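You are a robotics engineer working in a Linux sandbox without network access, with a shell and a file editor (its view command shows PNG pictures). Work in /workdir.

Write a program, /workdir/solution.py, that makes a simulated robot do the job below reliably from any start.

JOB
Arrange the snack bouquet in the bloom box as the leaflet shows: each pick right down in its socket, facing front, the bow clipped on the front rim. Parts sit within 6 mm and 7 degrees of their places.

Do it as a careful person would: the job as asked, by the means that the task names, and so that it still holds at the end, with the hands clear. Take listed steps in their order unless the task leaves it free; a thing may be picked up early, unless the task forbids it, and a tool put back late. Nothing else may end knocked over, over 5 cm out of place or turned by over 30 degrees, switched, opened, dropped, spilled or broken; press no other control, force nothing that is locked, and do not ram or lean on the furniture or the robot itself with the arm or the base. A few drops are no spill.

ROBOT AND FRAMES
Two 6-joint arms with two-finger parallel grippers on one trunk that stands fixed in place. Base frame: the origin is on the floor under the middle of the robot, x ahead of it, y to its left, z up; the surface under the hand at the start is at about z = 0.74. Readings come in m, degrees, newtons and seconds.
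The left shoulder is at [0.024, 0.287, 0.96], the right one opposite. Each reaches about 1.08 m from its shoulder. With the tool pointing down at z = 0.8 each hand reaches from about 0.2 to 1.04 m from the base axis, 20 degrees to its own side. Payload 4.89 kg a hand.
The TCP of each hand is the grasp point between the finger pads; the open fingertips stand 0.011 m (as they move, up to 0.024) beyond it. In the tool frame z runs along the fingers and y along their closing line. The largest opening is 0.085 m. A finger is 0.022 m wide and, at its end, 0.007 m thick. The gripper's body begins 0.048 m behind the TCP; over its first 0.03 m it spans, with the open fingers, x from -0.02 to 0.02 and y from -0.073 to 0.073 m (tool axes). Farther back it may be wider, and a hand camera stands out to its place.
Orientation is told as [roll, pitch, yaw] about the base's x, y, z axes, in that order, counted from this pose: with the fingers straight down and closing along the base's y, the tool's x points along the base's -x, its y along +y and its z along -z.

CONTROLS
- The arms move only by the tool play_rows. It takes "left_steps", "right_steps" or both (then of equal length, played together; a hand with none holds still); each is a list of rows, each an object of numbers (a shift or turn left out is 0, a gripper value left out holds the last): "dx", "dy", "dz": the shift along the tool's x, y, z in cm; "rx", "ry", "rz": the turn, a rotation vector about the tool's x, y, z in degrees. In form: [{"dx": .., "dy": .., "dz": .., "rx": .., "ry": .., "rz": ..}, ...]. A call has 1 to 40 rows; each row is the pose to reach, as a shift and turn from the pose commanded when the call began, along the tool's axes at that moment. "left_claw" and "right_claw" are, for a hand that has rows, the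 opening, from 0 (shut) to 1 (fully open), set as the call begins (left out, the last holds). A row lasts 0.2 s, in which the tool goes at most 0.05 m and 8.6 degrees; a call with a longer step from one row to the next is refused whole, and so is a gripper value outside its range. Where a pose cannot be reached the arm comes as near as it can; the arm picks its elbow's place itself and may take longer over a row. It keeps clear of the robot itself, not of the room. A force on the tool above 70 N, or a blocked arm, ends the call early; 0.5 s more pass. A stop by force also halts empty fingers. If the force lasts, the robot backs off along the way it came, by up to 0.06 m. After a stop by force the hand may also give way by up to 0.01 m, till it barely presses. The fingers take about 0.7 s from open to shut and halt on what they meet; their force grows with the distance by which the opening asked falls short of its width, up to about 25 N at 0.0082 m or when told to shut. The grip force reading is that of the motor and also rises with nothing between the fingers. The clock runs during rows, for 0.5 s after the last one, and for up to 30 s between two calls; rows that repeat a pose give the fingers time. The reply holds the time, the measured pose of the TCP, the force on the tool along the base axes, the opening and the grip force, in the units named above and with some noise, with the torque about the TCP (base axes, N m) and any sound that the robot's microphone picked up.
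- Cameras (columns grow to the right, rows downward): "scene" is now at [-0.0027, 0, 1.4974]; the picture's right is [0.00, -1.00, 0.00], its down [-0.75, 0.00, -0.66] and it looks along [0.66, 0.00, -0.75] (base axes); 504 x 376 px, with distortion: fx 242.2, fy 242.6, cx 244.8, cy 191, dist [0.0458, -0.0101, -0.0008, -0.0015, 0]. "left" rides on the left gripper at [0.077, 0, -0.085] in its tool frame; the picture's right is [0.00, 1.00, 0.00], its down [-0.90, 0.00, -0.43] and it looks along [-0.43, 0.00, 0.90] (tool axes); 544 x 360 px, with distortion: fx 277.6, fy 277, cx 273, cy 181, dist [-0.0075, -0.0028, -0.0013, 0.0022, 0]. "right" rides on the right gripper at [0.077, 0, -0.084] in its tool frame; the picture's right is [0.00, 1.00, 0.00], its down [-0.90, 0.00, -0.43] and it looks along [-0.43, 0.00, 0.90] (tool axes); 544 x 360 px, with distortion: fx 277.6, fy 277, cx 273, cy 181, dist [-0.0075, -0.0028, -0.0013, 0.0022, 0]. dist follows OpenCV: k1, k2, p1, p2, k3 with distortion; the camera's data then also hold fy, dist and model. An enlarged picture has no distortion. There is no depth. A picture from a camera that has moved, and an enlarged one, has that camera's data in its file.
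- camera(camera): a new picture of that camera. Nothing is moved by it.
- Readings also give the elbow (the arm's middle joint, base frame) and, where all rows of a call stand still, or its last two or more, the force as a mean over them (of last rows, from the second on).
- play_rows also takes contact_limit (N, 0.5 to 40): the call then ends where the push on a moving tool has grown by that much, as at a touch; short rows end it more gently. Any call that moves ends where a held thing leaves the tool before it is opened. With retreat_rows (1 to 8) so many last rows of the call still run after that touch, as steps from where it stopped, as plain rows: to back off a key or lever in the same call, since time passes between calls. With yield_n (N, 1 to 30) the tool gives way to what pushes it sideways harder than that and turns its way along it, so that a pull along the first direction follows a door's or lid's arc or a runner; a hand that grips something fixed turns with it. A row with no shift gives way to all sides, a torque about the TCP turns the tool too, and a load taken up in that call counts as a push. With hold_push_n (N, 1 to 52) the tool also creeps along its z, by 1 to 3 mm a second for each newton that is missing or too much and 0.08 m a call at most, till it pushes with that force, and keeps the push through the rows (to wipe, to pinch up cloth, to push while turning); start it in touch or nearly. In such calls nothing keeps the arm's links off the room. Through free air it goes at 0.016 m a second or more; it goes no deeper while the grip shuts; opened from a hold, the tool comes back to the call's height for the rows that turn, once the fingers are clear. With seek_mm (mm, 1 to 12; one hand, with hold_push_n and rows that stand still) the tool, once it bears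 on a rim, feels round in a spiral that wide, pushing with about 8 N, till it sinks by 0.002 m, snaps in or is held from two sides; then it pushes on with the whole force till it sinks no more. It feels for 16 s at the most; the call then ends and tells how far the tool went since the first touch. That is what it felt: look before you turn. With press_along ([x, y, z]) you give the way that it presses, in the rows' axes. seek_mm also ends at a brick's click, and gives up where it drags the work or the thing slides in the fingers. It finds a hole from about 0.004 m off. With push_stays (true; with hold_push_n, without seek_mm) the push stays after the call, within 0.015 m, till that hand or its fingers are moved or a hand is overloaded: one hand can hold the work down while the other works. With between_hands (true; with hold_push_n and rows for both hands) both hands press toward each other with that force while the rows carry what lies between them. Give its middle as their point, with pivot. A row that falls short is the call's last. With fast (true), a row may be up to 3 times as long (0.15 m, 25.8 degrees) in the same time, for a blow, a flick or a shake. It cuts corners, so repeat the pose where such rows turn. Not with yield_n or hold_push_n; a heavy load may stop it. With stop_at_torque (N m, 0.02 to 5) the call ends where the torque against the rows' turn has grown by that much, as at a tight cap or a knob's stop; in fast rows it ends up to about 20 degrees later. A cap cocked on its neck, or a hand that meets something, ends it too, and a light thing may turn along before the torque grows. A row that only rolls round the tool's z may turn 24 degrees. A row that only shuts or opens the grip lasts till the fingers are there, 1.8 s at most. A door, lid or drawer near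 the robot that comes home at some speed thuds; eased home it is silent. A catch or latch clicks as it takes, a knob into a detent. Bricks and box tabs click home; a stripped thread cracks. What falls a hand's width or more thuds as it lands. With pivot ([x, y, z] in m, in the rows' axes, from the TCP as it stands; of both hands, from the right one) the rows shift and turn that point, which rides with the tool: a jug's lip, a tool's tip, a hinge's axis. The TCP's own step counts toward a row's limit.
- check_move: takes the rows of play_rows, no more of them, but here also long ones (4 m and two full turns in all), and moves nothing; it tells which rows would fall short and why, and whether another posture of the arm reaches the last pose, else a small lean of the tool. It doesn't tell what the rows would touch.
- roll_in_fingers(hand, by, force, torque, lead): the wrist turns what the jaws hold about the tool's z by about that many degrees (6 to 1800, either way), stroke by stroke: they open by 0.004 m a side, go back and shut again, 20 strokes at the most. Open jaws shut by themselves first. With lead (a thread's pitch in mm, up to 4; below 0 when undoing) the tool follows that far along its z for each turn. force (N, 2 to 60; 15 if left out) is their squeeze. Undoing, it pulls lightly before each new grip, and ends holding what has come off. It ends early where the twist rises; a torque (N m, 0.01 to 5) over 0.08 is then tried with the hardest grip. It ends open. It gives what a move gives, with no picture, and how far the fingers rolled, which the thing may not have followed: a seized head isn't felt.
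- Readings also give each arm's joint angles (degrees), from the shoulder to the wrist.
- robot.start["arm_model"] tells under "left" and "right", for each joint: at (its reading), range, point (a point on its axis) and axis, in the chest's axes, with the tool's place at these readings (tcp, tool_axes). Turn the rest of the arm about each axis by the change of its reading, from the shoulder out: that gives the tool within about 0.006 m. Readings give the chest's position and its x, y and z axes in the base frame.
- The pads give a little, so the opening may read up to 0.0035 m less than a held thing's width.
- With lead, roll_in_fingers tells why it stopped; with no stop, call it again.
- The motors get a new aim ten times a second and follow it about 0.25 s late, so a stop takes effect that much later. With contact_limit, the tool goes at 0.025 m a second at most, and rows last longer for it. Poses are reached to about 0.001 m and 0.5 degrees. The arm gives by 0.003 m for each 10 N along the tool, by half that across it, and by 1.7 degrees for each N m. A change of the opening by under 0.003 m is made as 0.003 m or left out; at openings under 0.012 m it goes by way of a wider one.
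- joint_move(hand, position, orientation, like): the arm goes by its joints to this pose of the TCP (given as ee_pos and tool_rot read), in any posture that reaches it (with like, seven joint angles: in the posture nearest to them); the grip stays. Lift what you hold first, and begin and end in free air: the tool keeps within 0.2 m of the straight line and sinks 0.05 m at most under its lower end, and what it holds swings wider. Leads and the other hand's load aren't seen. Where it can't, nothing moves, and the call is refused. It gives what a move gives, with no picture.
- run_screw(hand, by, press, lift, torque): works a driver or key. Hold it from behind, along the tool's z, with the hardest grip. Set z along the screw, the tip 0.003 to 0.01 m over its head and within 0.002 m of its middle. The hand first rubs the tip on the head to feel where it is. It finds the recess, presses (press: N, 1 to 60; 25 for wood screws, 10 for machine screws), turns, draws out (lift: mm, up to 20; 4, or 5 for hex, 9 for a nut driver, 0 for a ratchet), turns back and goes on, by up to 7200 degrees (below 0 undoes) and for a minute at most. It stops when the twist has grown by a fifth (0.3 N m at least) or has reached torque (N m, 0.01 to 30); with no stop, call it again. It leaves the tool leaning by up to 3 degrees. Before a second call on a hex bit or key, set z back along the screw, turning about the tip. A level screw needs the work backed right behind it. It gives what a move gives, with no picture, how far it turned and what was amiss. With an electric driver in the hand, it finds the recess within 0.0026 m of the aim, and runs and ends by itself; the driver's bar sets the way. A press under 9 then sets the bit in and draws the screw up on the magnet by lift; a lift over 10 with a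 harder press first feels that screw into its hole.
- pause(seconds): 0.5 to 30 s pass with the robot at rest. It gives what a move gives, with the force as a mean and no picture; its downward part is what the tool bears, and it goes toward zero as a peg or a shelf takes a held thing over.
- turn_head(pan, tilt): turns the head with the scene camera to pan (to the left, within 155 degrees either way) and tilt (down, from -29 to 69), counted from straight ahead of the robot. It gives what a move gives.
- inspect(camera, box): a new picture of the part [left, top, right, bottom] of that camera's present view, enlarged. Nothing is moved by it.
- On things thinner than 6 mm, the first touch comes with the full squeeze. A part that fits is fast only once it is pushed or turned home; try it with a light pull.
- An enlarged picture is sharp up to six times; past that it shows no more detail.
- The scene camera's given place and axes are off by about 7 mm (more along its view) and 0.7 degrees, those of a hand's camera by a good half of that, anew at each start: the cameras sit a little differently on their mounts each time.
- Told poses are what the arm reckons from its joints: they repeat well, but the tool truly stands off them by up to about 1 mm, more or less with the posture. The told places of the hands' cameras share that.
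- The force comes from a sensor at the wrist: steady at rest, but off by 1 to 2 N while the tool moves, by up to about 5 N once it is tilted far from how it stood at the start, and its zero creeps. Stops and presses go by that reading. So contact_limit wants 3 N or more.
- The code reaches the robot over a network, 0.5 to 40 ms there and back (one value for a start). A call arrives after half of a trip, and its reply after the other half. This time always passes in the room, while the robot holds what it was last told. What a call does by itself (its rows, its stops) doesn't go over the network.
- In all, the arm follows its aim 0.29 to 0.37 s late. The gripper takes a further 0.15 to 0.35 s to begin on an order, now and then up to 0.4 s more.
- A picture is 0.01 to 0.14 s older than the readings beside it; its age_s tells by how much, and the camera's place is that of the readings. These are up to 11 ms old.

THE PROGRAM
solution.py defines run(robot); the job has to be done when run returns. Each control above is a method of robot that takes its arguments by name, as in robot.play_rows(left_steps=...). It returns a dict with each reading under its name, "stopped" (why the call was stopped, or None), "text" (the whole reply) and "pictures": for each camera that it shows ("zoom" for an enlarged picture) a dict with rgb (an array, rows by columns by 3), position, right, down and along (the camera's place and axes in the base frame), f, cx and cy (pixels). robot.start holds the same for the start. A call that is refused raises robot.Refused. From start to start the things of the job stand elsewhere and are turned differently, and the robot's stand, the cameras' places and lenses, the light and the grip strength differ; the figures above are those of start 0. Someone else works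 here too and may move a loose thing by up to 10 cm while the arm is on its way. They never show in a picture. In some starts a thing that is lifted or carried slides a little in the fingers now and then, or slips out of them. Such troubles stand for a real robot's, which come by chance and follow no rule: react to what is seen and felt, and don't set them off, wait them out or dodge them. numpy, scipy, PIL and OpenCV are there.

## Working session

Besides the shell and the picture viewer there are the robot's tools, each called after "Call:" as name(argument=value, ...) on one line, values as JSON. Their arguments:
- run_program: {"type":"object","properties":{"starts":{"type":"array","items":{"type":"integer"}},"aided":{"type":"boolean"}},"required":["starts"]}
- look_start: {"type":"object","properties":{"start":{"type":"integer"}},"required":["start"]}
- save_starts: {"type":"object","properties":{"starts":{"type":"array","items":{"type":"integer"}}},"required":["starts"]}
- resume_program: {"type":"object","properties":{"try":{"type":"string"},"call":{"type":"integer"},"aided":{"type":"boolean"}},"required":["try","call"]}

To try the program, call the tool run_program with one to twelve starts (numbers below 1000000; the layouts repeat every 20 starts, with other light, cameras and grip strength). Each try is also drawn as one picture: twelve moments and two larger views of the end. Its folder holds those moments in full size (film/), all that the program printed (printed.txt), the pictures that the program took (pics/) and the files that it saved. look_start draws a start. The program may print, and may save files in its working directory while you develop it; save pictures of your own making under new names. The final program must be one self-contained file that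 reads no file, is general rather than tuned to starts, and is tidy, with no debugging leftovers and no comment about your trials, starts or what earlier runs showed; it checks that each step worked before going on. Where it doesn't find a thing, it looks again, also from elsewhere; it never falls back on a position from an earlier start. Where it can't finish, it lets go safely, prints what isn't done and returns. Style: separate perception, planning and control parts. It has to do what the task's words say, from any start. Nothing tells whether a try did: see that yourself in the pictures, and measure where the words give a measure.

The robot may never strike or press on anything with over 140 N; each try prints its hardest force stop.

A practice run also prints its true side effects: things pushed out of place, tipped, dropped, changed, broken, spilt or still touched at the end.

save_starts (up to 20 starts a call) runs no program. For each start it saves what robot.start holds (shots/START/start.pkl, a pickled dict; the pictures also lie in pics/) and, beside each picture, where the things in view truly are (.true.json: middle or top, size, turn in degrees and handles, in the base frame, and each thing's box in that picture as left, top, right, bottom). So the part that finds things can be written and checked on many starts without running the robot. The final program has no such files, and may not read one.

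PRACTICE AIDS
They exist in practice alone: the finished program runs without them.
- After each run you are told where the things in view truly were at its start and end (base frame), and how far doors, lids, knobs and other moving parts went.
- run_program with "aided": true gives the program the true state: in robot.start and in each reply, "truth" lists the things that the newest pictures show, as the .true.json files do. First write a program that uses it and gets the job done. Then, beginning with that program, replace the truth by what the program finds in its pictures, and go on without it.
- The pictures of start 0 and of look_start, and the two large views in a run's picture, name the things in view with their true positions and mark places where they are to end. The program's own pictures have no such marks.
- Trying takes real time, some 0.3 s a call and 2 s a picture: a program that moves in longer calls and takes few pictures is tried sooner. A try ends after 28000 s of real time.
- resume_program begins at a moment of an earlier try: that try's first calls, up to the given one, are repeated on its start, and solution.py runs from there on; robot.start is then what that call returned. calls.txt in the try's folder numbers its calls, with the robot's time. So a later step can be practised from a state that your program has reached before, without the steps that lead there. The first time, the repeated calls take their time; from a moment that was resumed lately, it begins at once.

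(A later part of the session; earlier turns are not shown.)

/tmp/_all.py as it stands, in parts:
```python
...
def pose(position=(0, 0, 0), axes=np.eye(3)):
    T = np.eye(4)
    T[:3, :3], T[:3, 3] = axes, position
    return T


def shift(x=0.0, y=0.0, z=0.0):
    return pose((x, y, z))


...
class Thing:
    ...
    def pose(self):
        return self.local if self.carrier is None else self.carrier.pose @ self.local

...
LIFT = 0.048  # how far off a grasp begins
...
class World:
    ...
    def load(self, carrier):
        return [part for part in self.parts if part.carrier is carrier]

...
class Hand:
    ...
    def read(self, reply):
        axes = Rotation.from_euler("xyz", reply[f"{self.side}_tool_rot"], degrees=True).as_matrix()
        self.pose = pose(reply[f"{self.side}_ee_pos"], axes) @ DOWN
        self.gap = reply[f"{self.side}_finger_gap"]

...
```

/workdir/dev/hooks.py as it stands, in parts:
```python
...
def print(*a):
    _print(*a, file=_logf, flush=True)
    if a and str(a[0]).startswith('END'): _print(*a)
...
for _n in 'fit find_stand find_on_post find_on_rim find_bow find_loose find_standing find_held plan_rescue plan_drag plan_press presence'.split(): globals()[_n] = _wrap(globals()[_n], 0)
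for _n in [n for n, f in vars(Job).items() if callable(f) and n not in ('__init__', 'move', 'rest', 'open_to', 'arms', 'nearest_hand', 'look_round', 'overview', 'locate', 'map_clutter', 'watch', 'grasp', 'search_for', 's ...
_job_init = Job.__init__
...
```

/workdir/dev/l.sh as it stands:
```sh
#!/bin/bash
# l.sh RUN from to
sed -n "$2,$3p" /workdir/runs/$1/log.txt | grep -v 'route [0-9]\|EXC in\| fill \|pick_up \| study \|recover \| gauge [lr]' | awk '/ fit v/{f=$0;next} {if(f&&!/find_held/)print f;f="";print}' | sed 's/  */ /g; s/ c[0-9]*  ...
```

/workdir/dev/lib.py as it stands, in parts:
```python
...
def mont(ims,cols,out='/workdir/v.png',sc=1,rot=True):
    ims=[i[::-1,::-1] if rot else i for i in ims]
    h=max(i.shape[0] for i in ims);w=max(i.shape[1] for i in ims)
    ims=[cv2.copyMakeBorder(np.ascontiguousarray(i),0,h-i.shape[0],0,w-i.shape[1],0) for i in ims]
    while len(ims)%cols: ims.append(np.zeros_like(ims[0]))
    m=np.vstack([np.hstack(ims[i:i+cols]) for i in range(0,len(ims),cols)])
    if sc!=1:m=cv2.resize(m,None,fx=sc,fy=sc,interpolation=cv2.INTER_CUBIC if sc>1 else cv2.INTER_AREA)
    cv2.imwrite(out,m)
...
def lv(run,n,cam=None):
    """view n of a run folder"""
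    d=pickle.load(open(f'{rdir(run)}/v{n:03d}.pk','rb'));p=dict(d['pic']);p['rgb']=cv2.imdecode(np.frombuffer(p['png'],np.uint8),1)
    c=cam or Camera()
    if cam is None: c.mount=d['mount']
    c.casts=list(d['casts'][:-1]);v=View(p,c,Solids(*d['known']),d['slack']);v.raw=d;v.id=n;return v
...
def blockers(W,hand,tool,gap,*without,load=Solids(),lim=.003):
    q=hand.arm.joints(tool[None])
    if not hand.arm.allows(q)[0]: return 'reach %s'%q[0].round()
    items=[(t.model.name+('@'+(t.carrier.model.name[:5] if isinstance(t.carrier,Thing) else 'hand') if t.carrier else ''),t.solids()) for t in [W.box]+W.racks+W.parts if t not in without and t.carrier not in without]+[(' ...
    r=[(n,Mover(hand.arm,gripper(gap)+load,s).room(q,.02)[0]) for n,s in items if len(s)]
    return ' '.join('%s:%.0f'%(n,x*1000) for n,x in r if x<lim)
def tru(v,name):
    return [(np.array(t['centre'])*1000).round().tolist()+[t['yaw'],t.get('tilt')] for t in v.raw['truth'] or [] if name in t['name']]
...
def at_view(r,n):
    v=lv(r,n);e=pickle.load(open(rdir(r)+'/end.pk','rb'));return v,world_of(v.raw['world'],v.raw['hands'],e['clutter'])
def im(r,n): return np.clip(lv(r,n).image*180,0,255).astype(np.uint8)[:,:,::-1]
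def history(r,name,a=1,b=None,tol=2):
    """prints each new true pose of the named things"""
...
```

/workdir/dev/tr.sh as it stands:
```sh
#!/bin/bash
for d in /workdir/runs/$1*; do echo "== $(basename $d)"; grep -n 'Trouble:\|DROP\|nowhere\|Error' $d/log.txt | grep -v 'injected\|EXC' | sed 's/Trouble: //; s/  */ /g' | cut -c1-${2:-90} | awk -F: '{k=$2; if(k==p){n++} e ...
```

```bash
cd /workdir; python3 dev/t_drops.py '029*'; dev/tr.sh 029_start79 150; dev/tr.sh 029_start75; tail -5 runs/029_start75/log.txt; cat > /tmp/a.py <<'EOF'
exec(open('/workdir/dev/lib.py').read())
history('029_start79','bloom');history('029_start79','bow');history('029_start75','bow')
EOF
python3 /tmp/a.py
```

```text
029/72 NAT owl       set_1  -> [ 9. 15.  0.] pinc set_
029/72 NAT money     set_0  -> [ 8. 17.  0.] pinc set_
029/72 NAT bow       set_1  -> [ -0. -26.   2.] pinc set_
029/73 inj owl       set_1 [ 3.  4. 16.] -> [ 6. -1. 10.] pinc set_
029/73 inj money     set_1 [ 2.  8. 20.] -> [ 2.  8. -0.] pinc set_
029/74 inj white dai set_1 [-19.  -4.  16.] -> [-17.  -4.   1.] pinc set_
029/74 NAT coconut   hand0  -> [-16.   6.   1.] pinc set_
029/75 inj white dai set_1 [ 3. -4. 10.] -> [ -2. -11.   2.] pinc set_
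029/75 inj money     set_1 [ 1. 12. 16.] -> [ 1. 24.  0.] pinc set_
029/76 inj greeting  set_1 [-1. -7. 23.] -> [-2. -8.  0.] pinc set_
029/76 inj owl       set_1 [-0.  2. 20.] -> [-1.  4.  7.] pinc set_
029/77 inj money     set_1 [-12.  -7.  24.] -> [-15.  -6.   0.] take set_
029/78 inj owl       set_1 [-5.  1. 13.] -> [-4. -0.  4.] drag pinc set_
029/78 inj owl       set_1 [-6. -1. 13.] -> [-8. -2.  8.] take set_
029/78 NAT wafer     set_1  -> [ -2. -13.   1.] pinc set_
029/78 NAT wafer     take0  -> None 
029/78 NAT money     set_1  -> [  6. -14.   0.] pinc set_
029/78 NAT money     set_0  -> [-27.   5.   4.] pinc set_
029/79 inj pink dais set_1 [ 8.  7. 10.] -> [6. 6. 0.] pinc set_
029/79 NAT coconut   set_0  -> [ 20. -13.   2.] pinc take thefinnot pinc thefinsome set_
029/79 NAT coconut   hand0  -> [16.  4. 17.] take thefinnot pinc thefinsome set_
029/79 inj coconut   set_1 [ 7. 17. 27.] -> None set_
029/79 NAT coconut   set_0  -> [20. 26.  0.] pinc thefinsome pinc set_
029/79 NAT coconut   lay_0  -> [ 8. 26.  1.] pinc set_
029/79 NAT coconut   hand0  -> [-1. 19.  0.] pinc set_
029/79 NAT coconut   pinc0  -> [-2. 19.  0.] pinc set_
== 029_start79
43: 183 c83 DROP pink daisy <[454. 131. 843.] -110>
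253:the right hand did not get where it was sent.
319:stopped in row 9 (left hand): the held thing left the tool; the commanded pose is now the measured one.
347:stopped in row 12 (left hand): the held thing left the tool; the commanded pose is now the measured one.
369:the fingers did not close on the coconut.
389:the fingers met something on their way to the coconut.
415:the bloom box is not where it was.
420: 1470 c576 DROP coconut <[ 418. 36. 1014.] 150>
439:the coconut is not to be seen in the hand.
476:stopped in row 11 (left hand): the held thing left the tool; the commanded pose is now the measured one.
507:the fingers met something on their way to the coconut.
554:no room to put the coconut in as it is held.
571:the coconut is not to be seen in the hand.
577:stopped in row 15 (left hand): the force on the tool passed its limit at 152 N (the readings are from after the stop); the commanded pose is now t
583:stopped in row 6 (left hand): the force on the tool passed its limit at 88 N (the readings are from after the stop); the commanded pose is now the
589:stopped in row 5 (left hand): the force on the tool passed its limit at 90 N (the readings are from after the stop); the commanded pose is now the
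606:no room to put the coconut in as it is held.
614:the right hand did not get where it was sent. x3
639:stopped in row 3 (right hand): the force on the tool passed its limit at 76 N (the readings are from after the stop); the commanded pose is now th
647:the right hand did not get where it was sent. x2
660:stopped in row 14 (left hand): the held thing left the tool; the commanded pose is now the measured one.
687:the left hand did not get where it was sent. x4
736:the right hand did not get where it was sent. x2
774:the bloom box is not where it was.
805:the coconut did not go into its seat.
858:the coconut has slid in the fingers.
882:the coconut did not go into its seat.
927:stopped in row 13 (right hand): the held thing left the tool; the commanded pose is now the measured one.
954:stopped in row 8 (right hand): the held thing left the tool; the commanded pose is now the measured one.
1002:the coconut did not go into its seat.
1095: if LOG['t'] > 3400: raise RuntimeError('time cap')
1097:RuntimeError: time cap
1109: if LOG['t'] > 3400: raise RuntimeError('time cap')
1111:RuntimeError: time cap
1126: if LOG['t'] > 3400: raise RuntimeError('time cap')
1128:RuntimeError: time cap
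1146: if LOG['t'] > 3400: raise RuntimeError('time cap')
1148:RuntimeError: time cap
== 029_start75
92: 328 c143 DROP white daisy <[467. 130. 837.] 163>
408: 1392 c566 DROP money <[432. -31. 903.] -170>
 1840 c745   make_way_for left
 1858 c754   fit v171-174 -> Fit([480.24  83.65 740.  ] 163.7 sh 0.80 n 531) 
 1858 c754   presence v171-174 bow -> 0.827 
 1858 c754  finish 
END [] cpu 70
v1 t9 bloom bo [561, 147, 774, 150, 0]
v131 t1356 bloom bo [537, 31, 774, -173, 0]
v154 t1602 bloom bo [532, 2, 775, -158, 1]
v157 t1663 bloom bo [542, -1, 774, -154, 0]
v166 t1727 bloom bo [500, 59, 774, 168, 0]
v167 t1749 bloom bo [506, 57, 774, 167, 0]
v170 t1810 bloom bo [506, 63, 774, 164, 0]
v186 t1968 bloom bo [448, -55, 788, 126, 15]
v187 t1972 bloom bo [469, -36, 797, 129, 29]
v189 t2010 bloom bo [541, -24, 774, 83, 0]
v190 t2014 bloom bo [532, 72, 774, 101, 0]
v192 t2043 bloom bo [540, 4, 774, 97, 0]
v193 t2069 bloom bo [552, 22, 774, 117, 0]
v203 t2157 bloom bo [570, 44, 774, 117, 0]
v207 t2253 bloom bo [568, 42, 774, 111, 0]
v208 t2264 bloom bo [565, 40, 778, 111, 5]
v214 t2331 bloom bo [572, 47, 774, 110, 0]
v1 t9 clip-on  [425, -69, 786, -95, 1]
v154 t1602 clip-on  [435, -123, 786, -85, 2]
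v157 t1663 clip-on  [437, -134, 786, -83, 2]
v186 t1968 clip-on  [433, -201, 786, -77, 2]
v1 t8 clip-on  [457, -167, 786, -93, 1]
v165 t1736 clip-on  [338, -110, 826, 30, 2]
v168 t1769 clip-on  [504, 162, 844, 160, 1]
v169 t1771 clip-on  [505, 162, 815, 160, 1]
v170 t1818 clip-on  [499, 143, 808, 160, 1]
v171 t1848 clip-on  [500, 142, 794, 163, 0]
```

View /workdir/runs/029_start79/film.png

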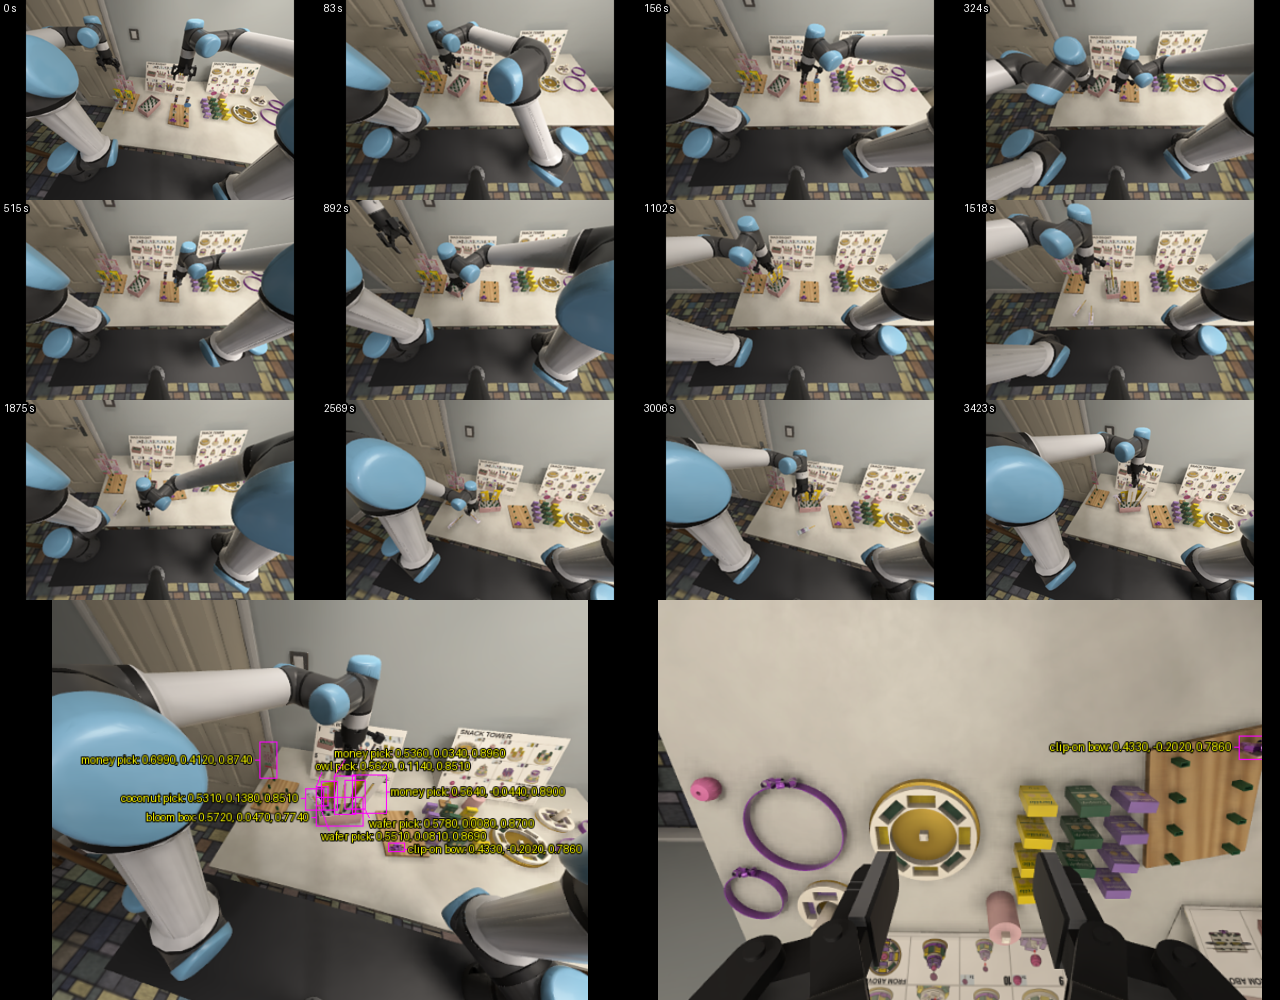

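```bash
cd /workdir && sed -i "s/'go_after', 'regain')/'go_after', 'regain', 'make_way_for')/" dev/hooks.py; sed -i "s/grep -v 'route \[0-9\]/grep -v 'make_way\\\\|route [0-9]/" dev/l.sh; cat dev/l.sh | tail -1; dev/l.sh 029_start79 240 256; echo ...; sed -n 310,440p runs/029_start79/log.txt | grep -v "make_way\| fit \|EXC\|study\|fill" | sed 's/  */ /g' | cut -c1-130; cat > /tmp/a.py <<'EOF'
exec(open('/workdir/dev/lib.py').read())
for n in range(112,136): v=lv('029_start79',n);print(n,int(v.raw['t']),v.raw['cam'],tru(v,'bloom'),end=' | ')
EOF
python3 /tmp/a.py
```

```text
sed -n "$2,$3p" /workdir/runs/$1/log.txt | grep -v 'make_way\|route [0-9]\|EXC in\| fill \|pick_up \| study \|recover \| gauge [lr]' | awk '/ fit v/{f=$0;next} {if(f&&!/find_held/)print f;f="";print}' | sed 's/  */ /g; s/ c[0-9]* / /' | cut -c1-${4:-120}
 903 find_held v87-89 owl -> <[405. 105. 785.] -32> 
 903 gauge moved [ 0.06 -0.13 -16.51] [-0.02 0.48 -1.44] gap 1.1
 920 fit v91-91 -> Fit([561.4 147.26 740. ] 149.4 sh 0.83 n 309) 
 927 force [-0.2 0.7 0.8]
 935 force [-0.9 0.6 5.5]
 939 touch, left [ 1.71 0.95 12.23] F [-0.7, 0.9, 2.9] gap 0.0011
 942 touch, left [ 1.81 0.79 12.25] F [-0.2, 1.0, 2.1] gap 0.0011
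 947 audit 
Trouble: the right hand did not get where it was sent.
 955 audit 
...
 1141 c452 closed left 13.2 34.5 [-0.7, -1.0, 0.6]
 1144 c453 set_in left coconut
 1149 c455 STOP stopped in row 9 (left hand): the held thing left the tool; the commanded pose is now the measured one
 1149 c455 SOUND thud
Trouble: stopped in row 9 (left hand): the held thing left the tool; the commanded pose is now the measured one.
 1151 c456 SOUND thud
 1151 c456 closed left 0.0 26.7 [-0.4, -0.8, -0.5]
 1151 c456 lose coconut
 1151 c456 recover coconut
 1151 c456 hunt coconut
 1168 c463 find_loose v109-111 coconut -> (<[453. 364. 755.] -78> 0.392) 
 1184 c469 find_loose v112-114 coconut -> (<[454. 363. 758.] -78> 0.562) 
 1184 c469 pick_up coconut
 1205 c476 find_loose v115-117 coconut -> (<[457. 364. 758.] -78> 0.526) 
 1205 c476 plan_rescue coconut -> (left <[ -0. -14. 19.] 88> 0.008 0.022) 
 1205 c476 pinch coconut left
 1220 c481 presence v118-118 coconut -> 1.000 
 1228 c483 closed left 8.1 34.9 [-0.1, -1.1, 0.1]
 1232 c484 hand_over left coconut
 1232 c484 route 5 0.15 0.3s [ 6.95 30. ]
 1241 c487 STOP stopped in row 12 (left hand): the held thing left the tool; the commanded pose is now the measured one
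Trouble: stopped in row 12 (left hand): the held thing left the tool; the commanded pose is now the measured one.
 1242 c488 closed left 0.0 27.1 [2.4, 2.8, 0.3]
 1242 c488 lose coconut
 1242 c488 recover coconut
 1242 c488 hunt coconut
 1256 c495 find_loose v119-121 coconut -> (<[402. 196. 906.] -118> 0.231) 
 1276 c503 find_loose v122-124 coconut -> (<[402. 194. 906.] -116> 0.270) 
 1276 c503 take left coconut
 1293 c510 closed left 0.0 28.4 [-0.4, -1.0, 0.1]
 1300 c514 lose coconut
Trouble: the fingers did not close on the coconut.
 1300 c514 pick_up coconut
 1320 c521 find_loose v127-129 coconut -> (<[401. 194. 903.] -118> 0.409) 
 1320 c521 plan_rescue coconut -> (left <[-8. -9. 7.] 47> 0.008 0.022) 
 1320 c521 pinch coconut left
 1330 c524 presence v130-130 coconut -> 0.935 
 1338 c526 closed left 7.6 34.7 [-0.6, -0.5, 0.1]
 1342 c527 hand_over left coconut
 1349 c529 gauge left coconut
 1367 c536 find_held v131-133 coconut -> <[347. 136. 836.] -116> 
 1367 c536 gauge moved [-0.16 -0.42 -0.99] [ 5.6 -10.75 41.64] gap 2.7
 1380 c541 touch, left [ 0.72 -0.24 44.83] F [2.4, -1.6, 5.9] gap 0.0316
Trouble: the fingers met something on their way to the coconut.
 1386 c544 closed left 2.7 29.0 [2.7, 2.0, -0.1]
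 1386 c544 hand_over left coconut
 1390 c545 gauge left coconut
 1405 c553 find_held v134-136 coconut -> <[311. 203. 919.] -149> 
 1405 c553 gauge moved [ 2.15 -0.7 2.63] [-0.27 -0.93 0.82] gap 2.7
 1423 c558 closed right 11.1 35.3 [1.6, 1.3, 3.1]
 1433 c561 set_in right coconut
 1439 c562 gauge right coconut
 1450 c568 find_held v137-139 coconut -> <[404. 71. 839.] -61> 
 1450 c568 gauge moved [-0.82 -0.01 -1.51] [-0.74 0.6 -0.95] gap 10.8
 1450 c568 route 5 0.15 0.1s [28.5 30. ]
Trouble: the bloom box is not where it was.
 1468 c575 closed right 10.8 35.4 [0.0, -0.4, -0.9]
 1468 c575 find_again bloom box
 1468 c575 park left
 1468 c575 park right
 1470 c576 DROP coconut <[ 418. 36. 1014.] 150>
 1471 c577 SOUND thud, thud, thud, thud
 1471 c577 set_in right coconut
 1479 c578 gauge right coconut
 1489 c584 find_held v141-143 coconut -> 
Trouble: the coconut is not to be seen in the hand.
 1492 c585 closed right 0.0 28.3 [0.5, -0.5, -0.2]
112 1175 left [[561.0, 148.0, 774.0, 150.0, 0]] | 113 1178 left [[561.0, 148.0, 774.0, 150.0, 0]] | 114 1183 left [[561.0, 148.0, 774.0, 150.0, 0]] | 115 1195 left [[561.0, 148.0, 774.0, 150.0, 0]] | 116 1199 left [[561.0, 148.0, 774.0, 150.0, 0]] | 117 1205 left [[561.0, 148.0, 774.0, 150.0, 0]] | 118 1219 left [[561.0, 148.0, 774.0, 150.0, 0]] | 119 1247 left [[561.0, 148.0, 774.0, 150.0, 0]] | 120 1250 left [[561.0, 148.0, 774.0, 150.0, 0]] | 121 1255 left [[561.0, 148.0, 774.0, 150.0, 0]] | 122 1264 left [[561.0, 148.0, 774.0, 150.0, 0]] | 123 1267 left [[561.0, 148.0, 774.0, 150.0, 0]] | 124 1275 left [[561.0, 148.0, 774.0, 150.0, 0]] | 125 1281 left [[561.0, 148.0, 774.0, 150.0, 0]] | 126 1300 left [[561.0, 148.0, 774.0, 150.0, 0]] | 127 1310 left [[561.0, 148.0, 774.0, 150.0, 0]] | 128 1317 left [[561.0, 148.0, 774.0, 150.0, 0]]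 | 129 1319 left [[561.0, 148.0, 774.0, 150.0, 0]] | 130 1329 left [[561.0, 148.0, 774.0, 150.0, 0]] | 131 1356 right [[537.0, 31.0, 774.0, -173.0, 0]] | 132 1366 right [[537.0, 31.0, 774.0, -173.0, 0]] | 133 1366 left [[537.0, 31.0, 774.0, -173.0, 0]] | 134 1395 right [[537.0, 31.0, 774.0, -173.0, 0]] | 135 1404 right [[537.0, 31.0, 774.0, -173.0, 0]] | 
```

```bash
cd /workdir && cat > /tmp/a.py <<'EOF'
exec(open('/workdir/dev/lib.py').read())
r='029_start79'
mont([im(r,n) for n in (119,121,127,128,130,131)],3,sc=.8)
v,W=at_view(r,130);h=W.hands[0];p=W.load(None)[0];print(p.pose, tru(v,'coco'))
G=h.pose@shift(z=LIFT);print(h.pose,blockers(W,h,h.pose,.022,p,lim=.02),'|',blockers(W,h,G,.022,p,lim=.02))
v2,W2=at_view(r,131);print(W2.hands[0].pose,W2.hands[1].pose)
for k in (0,1): print(blockers(W2,W2.hands[k],W2.hands[k].pose,.02,*W2.hands,lim=.02))
EOF
python3 /tmp/a.py; sed -n 524,532p runs/029_start79/calls.txt
```

```text
[[-0.46 -0.58  0.67  0.4 ]
 [-0.76  0.65  0.04  0.19]
 [-0.47 -0.49 -0.74  0.91]
 [ 0.    0.    0.    1.  ]] [[351.0, 287.0, 759.0, -115.0, 90], [458.0, 194.0, 850.0, -122.0, 138]]
[[-0.95 -0.06 -0.3   0.43]
 [-0.06  1.   -0.02  0.2 ]
 [ 0.3  -0.   -0.95  0.95]
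 [ 0.    0.    0.    1.  ]]  | wafer@bloom:8
[[-0.58  0.8  -0.15  0.35]
 [ 0.32  0.06 -0.95  0.14]
 [-0.75 -0.6  -0.29  0.85]
 [ 0.    0.    0.    1.  ]] [[ 0.76  0.5  -0.41  0.41]
 [ 0.44 -0.87 -0.23  0.14]
 [-0.47  0.   -0.88  0.98]
 [ 0.    0.    0.    1.  ]]


524 1329.9 s inspect
525 1335.6 s play_rows
526 1337.7 s play_rows
527 1341.7 s play_rows
528 1347.4 s play_rows
529 1348.9 s play_rows
530 1356.0 s play_rows
531 1356.0 s inspect
532 1362.1 s play_rows
```

View /workdir/v.png

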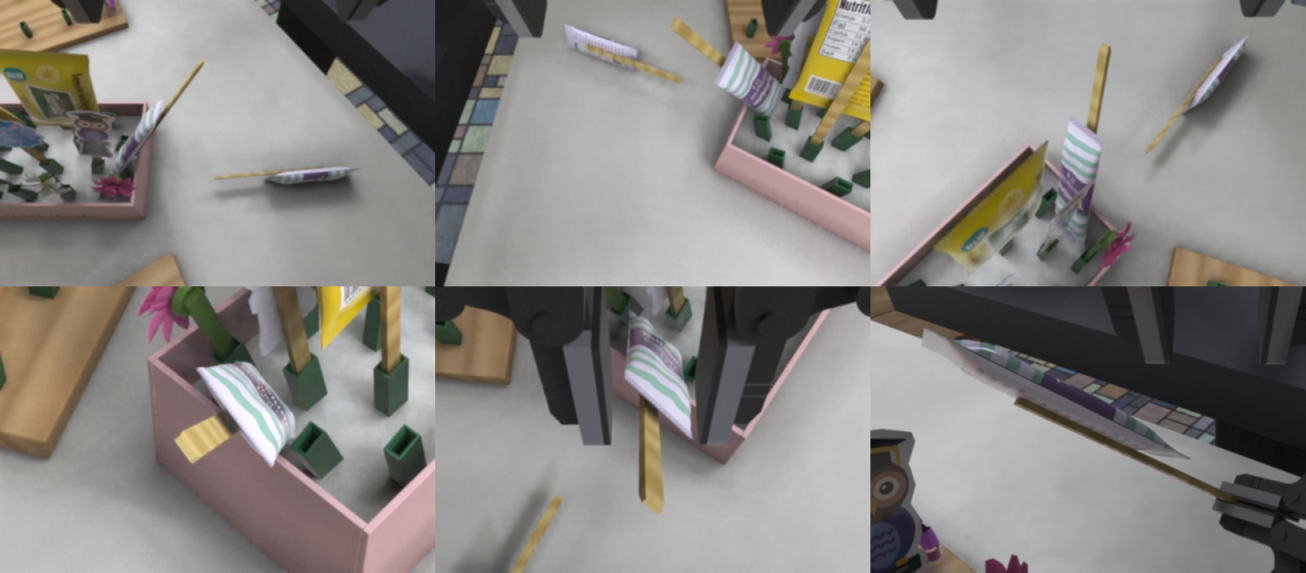

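```bash
cd /workdir && wc -l src/* && sed -n 1,330p src/50_control*
```

```text
   171 src/10_geometry.py
   255 src/20_models.py
   430 src/30_perception.py
   448 src/40_planning.py
   766 src/50_control.py
  2070 total


# ======================================================================================
# Control
# ======================================================================================

ROW_KEYS = "dx", "dy", "dz", "rx", "ry", "rz"
TOUCH, FIRM = 4.0, 35.0  # newtons
EMPTY = 0.3 * MM  # shut fingers with nothing between them read less
TRIES = 8
NUDGES = np.array([(0, 0), (0, 0), (0, 1.5), (0, -1.5), (1.5, 0), (-1.5, 0)]) * MM


class Moved(Trouble):
    """The box or a rack is not where it was."""

    def __init__(self, stand):
        super().__init__(f"the {stand.model.name} is not where it was")
        self.stand = stand


class Eye(Camera):
    """A camera of the robot."""

    def __init__(self, robot, name):
        super().__init__()
        self.robot, self.name = robot, name
        picture = robot.start["pictures"][name]
        self.f, self.centre = picture["f"], np.array([picture["cx"], picture["cy"]])
        self.size = np.array(picture["rgb"].shape[1::-1])
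        self.balanced(picture["rgb"])

    def view(self, directions, known, slack=0.4 * MM):
        """An enlarged picture that takes in the directions, which are given in the camera's frame."""
        pixels = np.clip(self.f * directions[:, :2] / np.maximum(directions[:, 2:], 0.01) + self.centre, 0, self.size)
        size = self.size * np.clip((np.ptp(pixels, axis=0) / self.size).max(), 0.2, 1)
        corner = np.clip((pixels.min(0) + pixels.max(0) - size) / 2, 0, self.size - size)
        reply = self.robot.inspect(camera=self.name, box=[int(round(v)) for v in (*corner, *corner + size)])
        return View(reply["pictures"]["zoom"], self, known, slack)


class Hand:
    """One arm with its gripper and camera."""

    def __init__(self, robot, side):
        self.robot, self.side, self.arm, self.eye = robot, side, Arm(side), Eye(robot, side)
        self.home, self.trail = shift(0.4, 0.62 * self.arm.sign, 1.12) @ DOWN, []
        self.read(robot.start)

    def read(self, reply):
        axes = Rotation.from_euler("xyz", reply[f"{self.side}_tool_rot"], degrees=True).as_matrix()
        self.pose = pose(reply[f"{self.side}_ee_pos"], axes) @ DOWN
        self.gap = reply[f"{self.side}_finger_gap"]

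    def solids(self, tool=None, gap=None):
        tool = self.pose if tool is None else tool
        links = self.arm.links.at(self.arm.frames(np.nan_to_num(self.arm.joints(tool)))[:4])
        return links + gripper(self.gap if gap is None else gap).at(tool)

    def view(self, points, margin, known, slack=0.4 * MM):
        local = apply(inv(self.pose @ CAMERA @ self.eye.mount), points)
        return self.eye.view((local[:, None] + CORNERS * (margin, margin, 0)).reshape(-1, 3), known, slack)

    def play(self, tools, **options):
        """Go through the tool poses, a row for each; True if a touch has ended the move."""
        steps = untwist(inv(self.pose) @ tools) * np.repeat((100, 180 / np.pi), 3)
        rows = [dict(zip(ROW_KEYS, step)) for step in steps.tolist()]
        try:
            reply = self.robot.play_rows(**{f"{self.side}_steps": rows + rows[-1:]}, **options)
        except self.robot.Refused as refusal:
            raise Trouble(str(refusal)) from refusal
        self.read(reply)
        why = reply["stopped"]
        if why and "as much as was asked" not in why:
            raise Trouble(why)
        return bool(why)

    def fingers(self, gap):
        self.play(np.repeat(self.pose[None], 3, 0), **{f"{self.side}_claw": min(gap / FULL_GAP, 1.0)})

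    def is_empty(self):
        self.fingers(0)
        return self.gap < EMPTY

    def swing(self, q, pace):
        """Go straight in the joints, easing off and on."""
        start = self.arm.joints(self.pose)
        self.trail.append(start)
        tools = self.arm.tool(np.linspace(start, q, 41))
        length, angle = apart(tools[:-1], tools[1:])
        rows = 40 * max(length.max() / 0.042, angle.max() / 7.6) / pace
        calls = int(rows // 35) + 1
        speeds = np.convolve(np.ones(int(rows / calls) + 1), np.ones(3))
        for call in range(calls):
            self.play(self.arm.tool(start + np.outer(call + speeds.cumsum() / speeds.sum(), q - start) / calls))

    def line(self, tool):
        self.play(between(self.pose, tool))

    def feel(self, tool, step, force=TOUCH):
        """Go straight and slowly; True if a touch has ended the move."""
        return self.play(between(self.pose, tool, step), contact_limit=force)

    def force(self):
        reply = self.robot.pause(seconds=1.5)
        self.read(reply)
        return np.array(reply[f"{self.side}_contact_force"])

    def bear_down(self, force, step=(0, 0, 0)):
        """Press straight down from where the tool touches, and keep that up through a level step."""
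        way = placed(np.outer(np.clip(np.linspace(-0.4, 1, 32), 0, 1), step), self.pose[None])
        self.play(way, hold_push_n=force, press_along=(-self.pose[2, :3]).tolist())

    def is_caught(self, free):
        """Whether what is held resists a light pull; free is the force on it in free air."""
        slack = 0
        while slack < 4:
            push = (self.force() - free) @ UP
            if push < -1.5:
                return True
            slack += 1 if push < 1 else 0.3
            self.line(pose(UP * (1 + max(push, 0) / 4) * MM) @ self.pose)
        return False

    def settle(self, tool):
        """Take out what is left of the error at a pose."""
        for _ in range(2):
            distance, angle = apart(self.pose, tool)
            if distance > 0.3 * MM or angle > 0.12:
                self.line(tool)


class Job:
    def __init__(self, robot):
        self.robot, self.head = robot, Eye(robot, "scene")
        self.hands = [Hand(robot, "left"), Hand(robot, "right")]
        self.world = World(self.hands)
        self.surfaces = []

    # ---- moving ----

    def move(self, hand, tool, first=True):
        """Take the hand to a pose, round all that is known; the other hand makes way if it has to."""
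        world, other = self.world, self.world.other(hand)
        route = plan_route(world, hand, tool, [(0.15, 120), (0.1, 300)])
        if route is None and first and not world.load(other):
            with contextlib.suppress(Trouble):
                self.move(other, other.home, first=False)
        if route is None:
            route = plan_route(world, hand, tool, [(0.1, 300), (0.05, 400), (0.0, 400)])
        if route is None:
            raise NoWay(f"no free way for the {hand.side} hand")
        for q in route[1:]:
            hand.swing(q, 0.8 if world.load(hand) else 1.0)
        if apart(hand.pose, tool)[0] > 0.005:
            raise Trouble(f"the {hand.side} hand did not get where it was sent")

    def rest(self, hand):
        if apart(hand.pose, hand.home)[0] > 0.01:
            self.move(hand, hand.home)

    def make_way_for(self, hand):
        other = self.world.other(hand)
        if not self.world.load(other):
            self.rest(other)

    def open_to(self, hand, gap):
        """Set the opening of an empty hand, where its fingers have room for that."""
        if abs(gap - hand.gap) > 0.002:
            mover = self.world.mover(hand, gap, load=jaws(max(gap, hand.gap)))
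            if mover.room(hand.arm.joints(hand.pose[None]), 0.01)[0] < 0.004:
                self.rest(hand)
            hand.fingers(gap)

    def arms(self):
        return join(hand.solids() for hand in self.hands).grown(0.0015)

    def nearest_hand(self, place):
        free = [hand for hand in self.hands if not self.world.load(hand)]
        return min(free, key=lambda hand: np.linalg.norm(hand.arm.base[:2, 3] - place[:2]))

    # ---- looking ----

    def look_round(self, hand, points, margin, known, count, tilts, distances, screen=Solids()):
        """Pictures of the points from several sides, past the screen and what is known to stand round them."""
        world = self.world
        self.make_way_for(hand)
        self.open_to(hand, FULL_GAP)
        views = []
        for tool in viewpoints(world.as_it_is(hand), points, known + screen + world.clutter, count, tilts, distances):
            self.move(hand, tool)
            views.append(hand.view(points, margin, known + self.arms()))
        if len(views) < 2:
            raise Trouble("no place to look from")
        return views

    def overview(self, pan, tilt):
        self.robot.turn_head(pan=pan, tilt=tilt)
        return self.head.view(CORNERS[1::2] * (0.6, 0.4, 1), self.arms())

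    def find_stands(self):
        """Where the box and the racks stand, roughly."""
        world, places = self.world, on_table(np.arange(0.3, 1.1, 0.008), np.arange(-0.7, 0.7, 0.008))
        stands = [Thing(BOX, np.eye(4))] + [Thing(model, np.eye(4)) for model, _ in RACKS]
        parts = [Thing(kind, seat, rack) for rack, (_, seats) in zip(stands[1:], RACKS) for kind, seat in seats]
        wanted = list(stands)
        for pan, tilt in ((0, 50), (22, 50), (-22, 50), (0, 40), (0, 62)):
            view = self.overview(pan, tilt)
            for stand in list(wanted):
                stand.local, score = find_stand([view], stand.model, [p for p in parts if p.carrier is stand], places)
                if score > 0.1:
                    wanted.remove(stand)
            if not wanted:
                world.box, world.racks, world.parts = stands[0], stands[1:], parts
                return
        raise Trouble(f"the {wanted[0].model.name} is not to be seen")

    def find_room(self):
        self.world.bare = bare_places(self.overview(0, 60), self.world.things(*self.hands))

    def scan(self, rack):
        """Three pictures a little apart, for what else stands round the rack and the box."""
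        hand, behind = self.nearest_hand(rack.pose[:3, 3]), rack.pose[:3, 1]
        target = (rack.pose + self.world.box.pose)[:3, 3] / 2 + 0.1 * behind + 0.12 * UP
        heading = np.degrees(np.arctan2(behind[1], behind[0]))
        tools = sights(target, heading + np.array([0, -20, 20]), (45, 35), (0.5, 0.56))
        tools = tools[:, None] @ CAMERA @ placed(np.array([(0, 0, 0), (0.04, 0, 0), (0, -0.04, 0)])) @ inv(CAMERA)
        cost = self.world.carrier(hand).strain(tools, 0.02, 0.04) + 0.1 * np.arange(len(tools))
        views = []
        for tool in tools[cost.argmin()]:
            self.move(hand, tool)
            views.append(hand.eye.view(CORNERS[1::2], self.arms()))
        self.surfaces.append((views[0], surface_points(views)))
        self.rest(hand)

    def map_clutter(self, tolerance):
        points = np.concatenate([apply(view.pose, local) for view, local in self.surfaces])
        points = points[points[:, 2] > TABLE + 0.035]
        beside = self.world.things(*self.hands).distance(points * (1, 1, 0) + UP * TABLE) > tolerance
        self.world.clutter = columns_under(points[beside])

    def calibrate(self, hand):
        """How the hand's camera sits on its mount, and where the box stands, from all round the box."""
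        box = self.world.box
        for _ in range(2):
            views = self.look_round(hand, apply(box.pose, ring(95, 56, 60)), 0.03,
                                    self.world.things(box, *self.hands), 6, (10, 25, 40), (0.24, 0.3, 0.36))
            guess, _ = find_stand(views, BOX, [], around(box.pose[:3, 3], 0.12, 0.008))
            found = fit(views, BOX.solids, guess, spread_of(0.01, 3) * LEVEL, 0.008, spread_of(0.005, 0.4))
            box.local = found.pose
            if found.share > 0.55:
                hand.eye.mount = hand.eye.mount @ found.mount
                return
        raise Trouble("the box does not look as it should")

    def examine(self, rack):
        """Where a rack stands, from close by."""
        points = apply(rack.pose, ring(83, 110, 30))
        views = self.look_round(self.nearest_hand(rack.pose[:3, 3]), points, 0.1, Solids(), 3, (25, 40), (0.36, 0.42))
        self.locate(rack, views, 0.04)

    def search_for(self, stand, views, radius):
        heading = np.degrees(np.arctan2(stand.pose[1, 0], stand.pose[0, 0]))
        return find_stand(views, stand.model, self.world.load(stand), around(stand.pose[:3, 3], radius, 0.008),
                          heading + np.arange(-48, 49, 4))

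    def locate(self, stand, views, radius):
        """Set the pose of the box or a rack from pictures; with a radius, it is first searched for that far.

        False if the pictures take in too little of it.
        """
        guess = self.search_for(stand, views, radius)[0] if radius else stand.pose
        solids = stand.model.solids + self.world.cargo(stand).grown(0.002).blank()
        found = fit(views, solids, guess, spread_of(0.003, 1) * LEVEL, 0.004 if radius else 0.002)
        if found.visible < 40 and not radius:
            return False
        if found.share < 0.4:
            raise Moved(stand)
        stand.local = found.pose
        return True

    def lose(self, part):
        self.world.missing.append((part.model, apply(part.pose, (0, 0, 0))))
        self.world.parts.remove(part)

    def regain(self, kind, place):
        """Enter a missing part at the place where it has been found."""
        world, part = self.world, Thing(kind, place)
        del world.missing[np.argmin([np.linalg.norm(tip - place[:3, 3]) if model is kind else np.inf
                                     for model, tip in world.missing])]
        world.parts.append(part)
        tops = world.clutter.poses[:, :3, 3] + world.clutter.halves * UP
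        world.clutter = world.clutter[part.solids().distance(tops) > 0.02]
        if kind is BOW and straddles_rim(inv(world.box.pose) @ place):
            part.pass_to(world.box)
        return part

    def spot(self, views, kind, place, radius, *without):
        """The pose of a part that the pictures show lying near the place, or None."""
        world = self.world
        if kind is BOW:
            found, score = find_on_rim(views, world.box.pose @ RIM)
            if score > 0.17:
                return found
        alike = join(part.solids() for part in world.parts if part not in without) + world.things().only("socket", "holder")
        views = [view.masked(alike.grown(0.002)) for view in views]
        found, score = find_bow(views, place, radius) if kind is BOW else find_loose(views, kind, place, radius)
        return found if score > 0.15 else None

    def survey(self):
        for hand in self.hands:
            self.rest(hand)
        self.find_stands()
        self.find_room()
        self.surfaces = []
        for rack in self.world.racks:
            self.scan(rack)
        self.map_clutter(0.04)
        for hand in self.hands:
            self.calibrate(hand)
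        for rack in self.world.racks:
            self.examine(rack)
        self.map_clutter(0.02)

    def find_again(self, stand):
        """Find the box or a rack after it has been moved."""
        for hand in self.hands:
            self.park(hand)
        place = stand.pose[:3, 3]
        view = self.overview(float(np.degrees(np.arctan2(place[1], place[0]))), 50)
```

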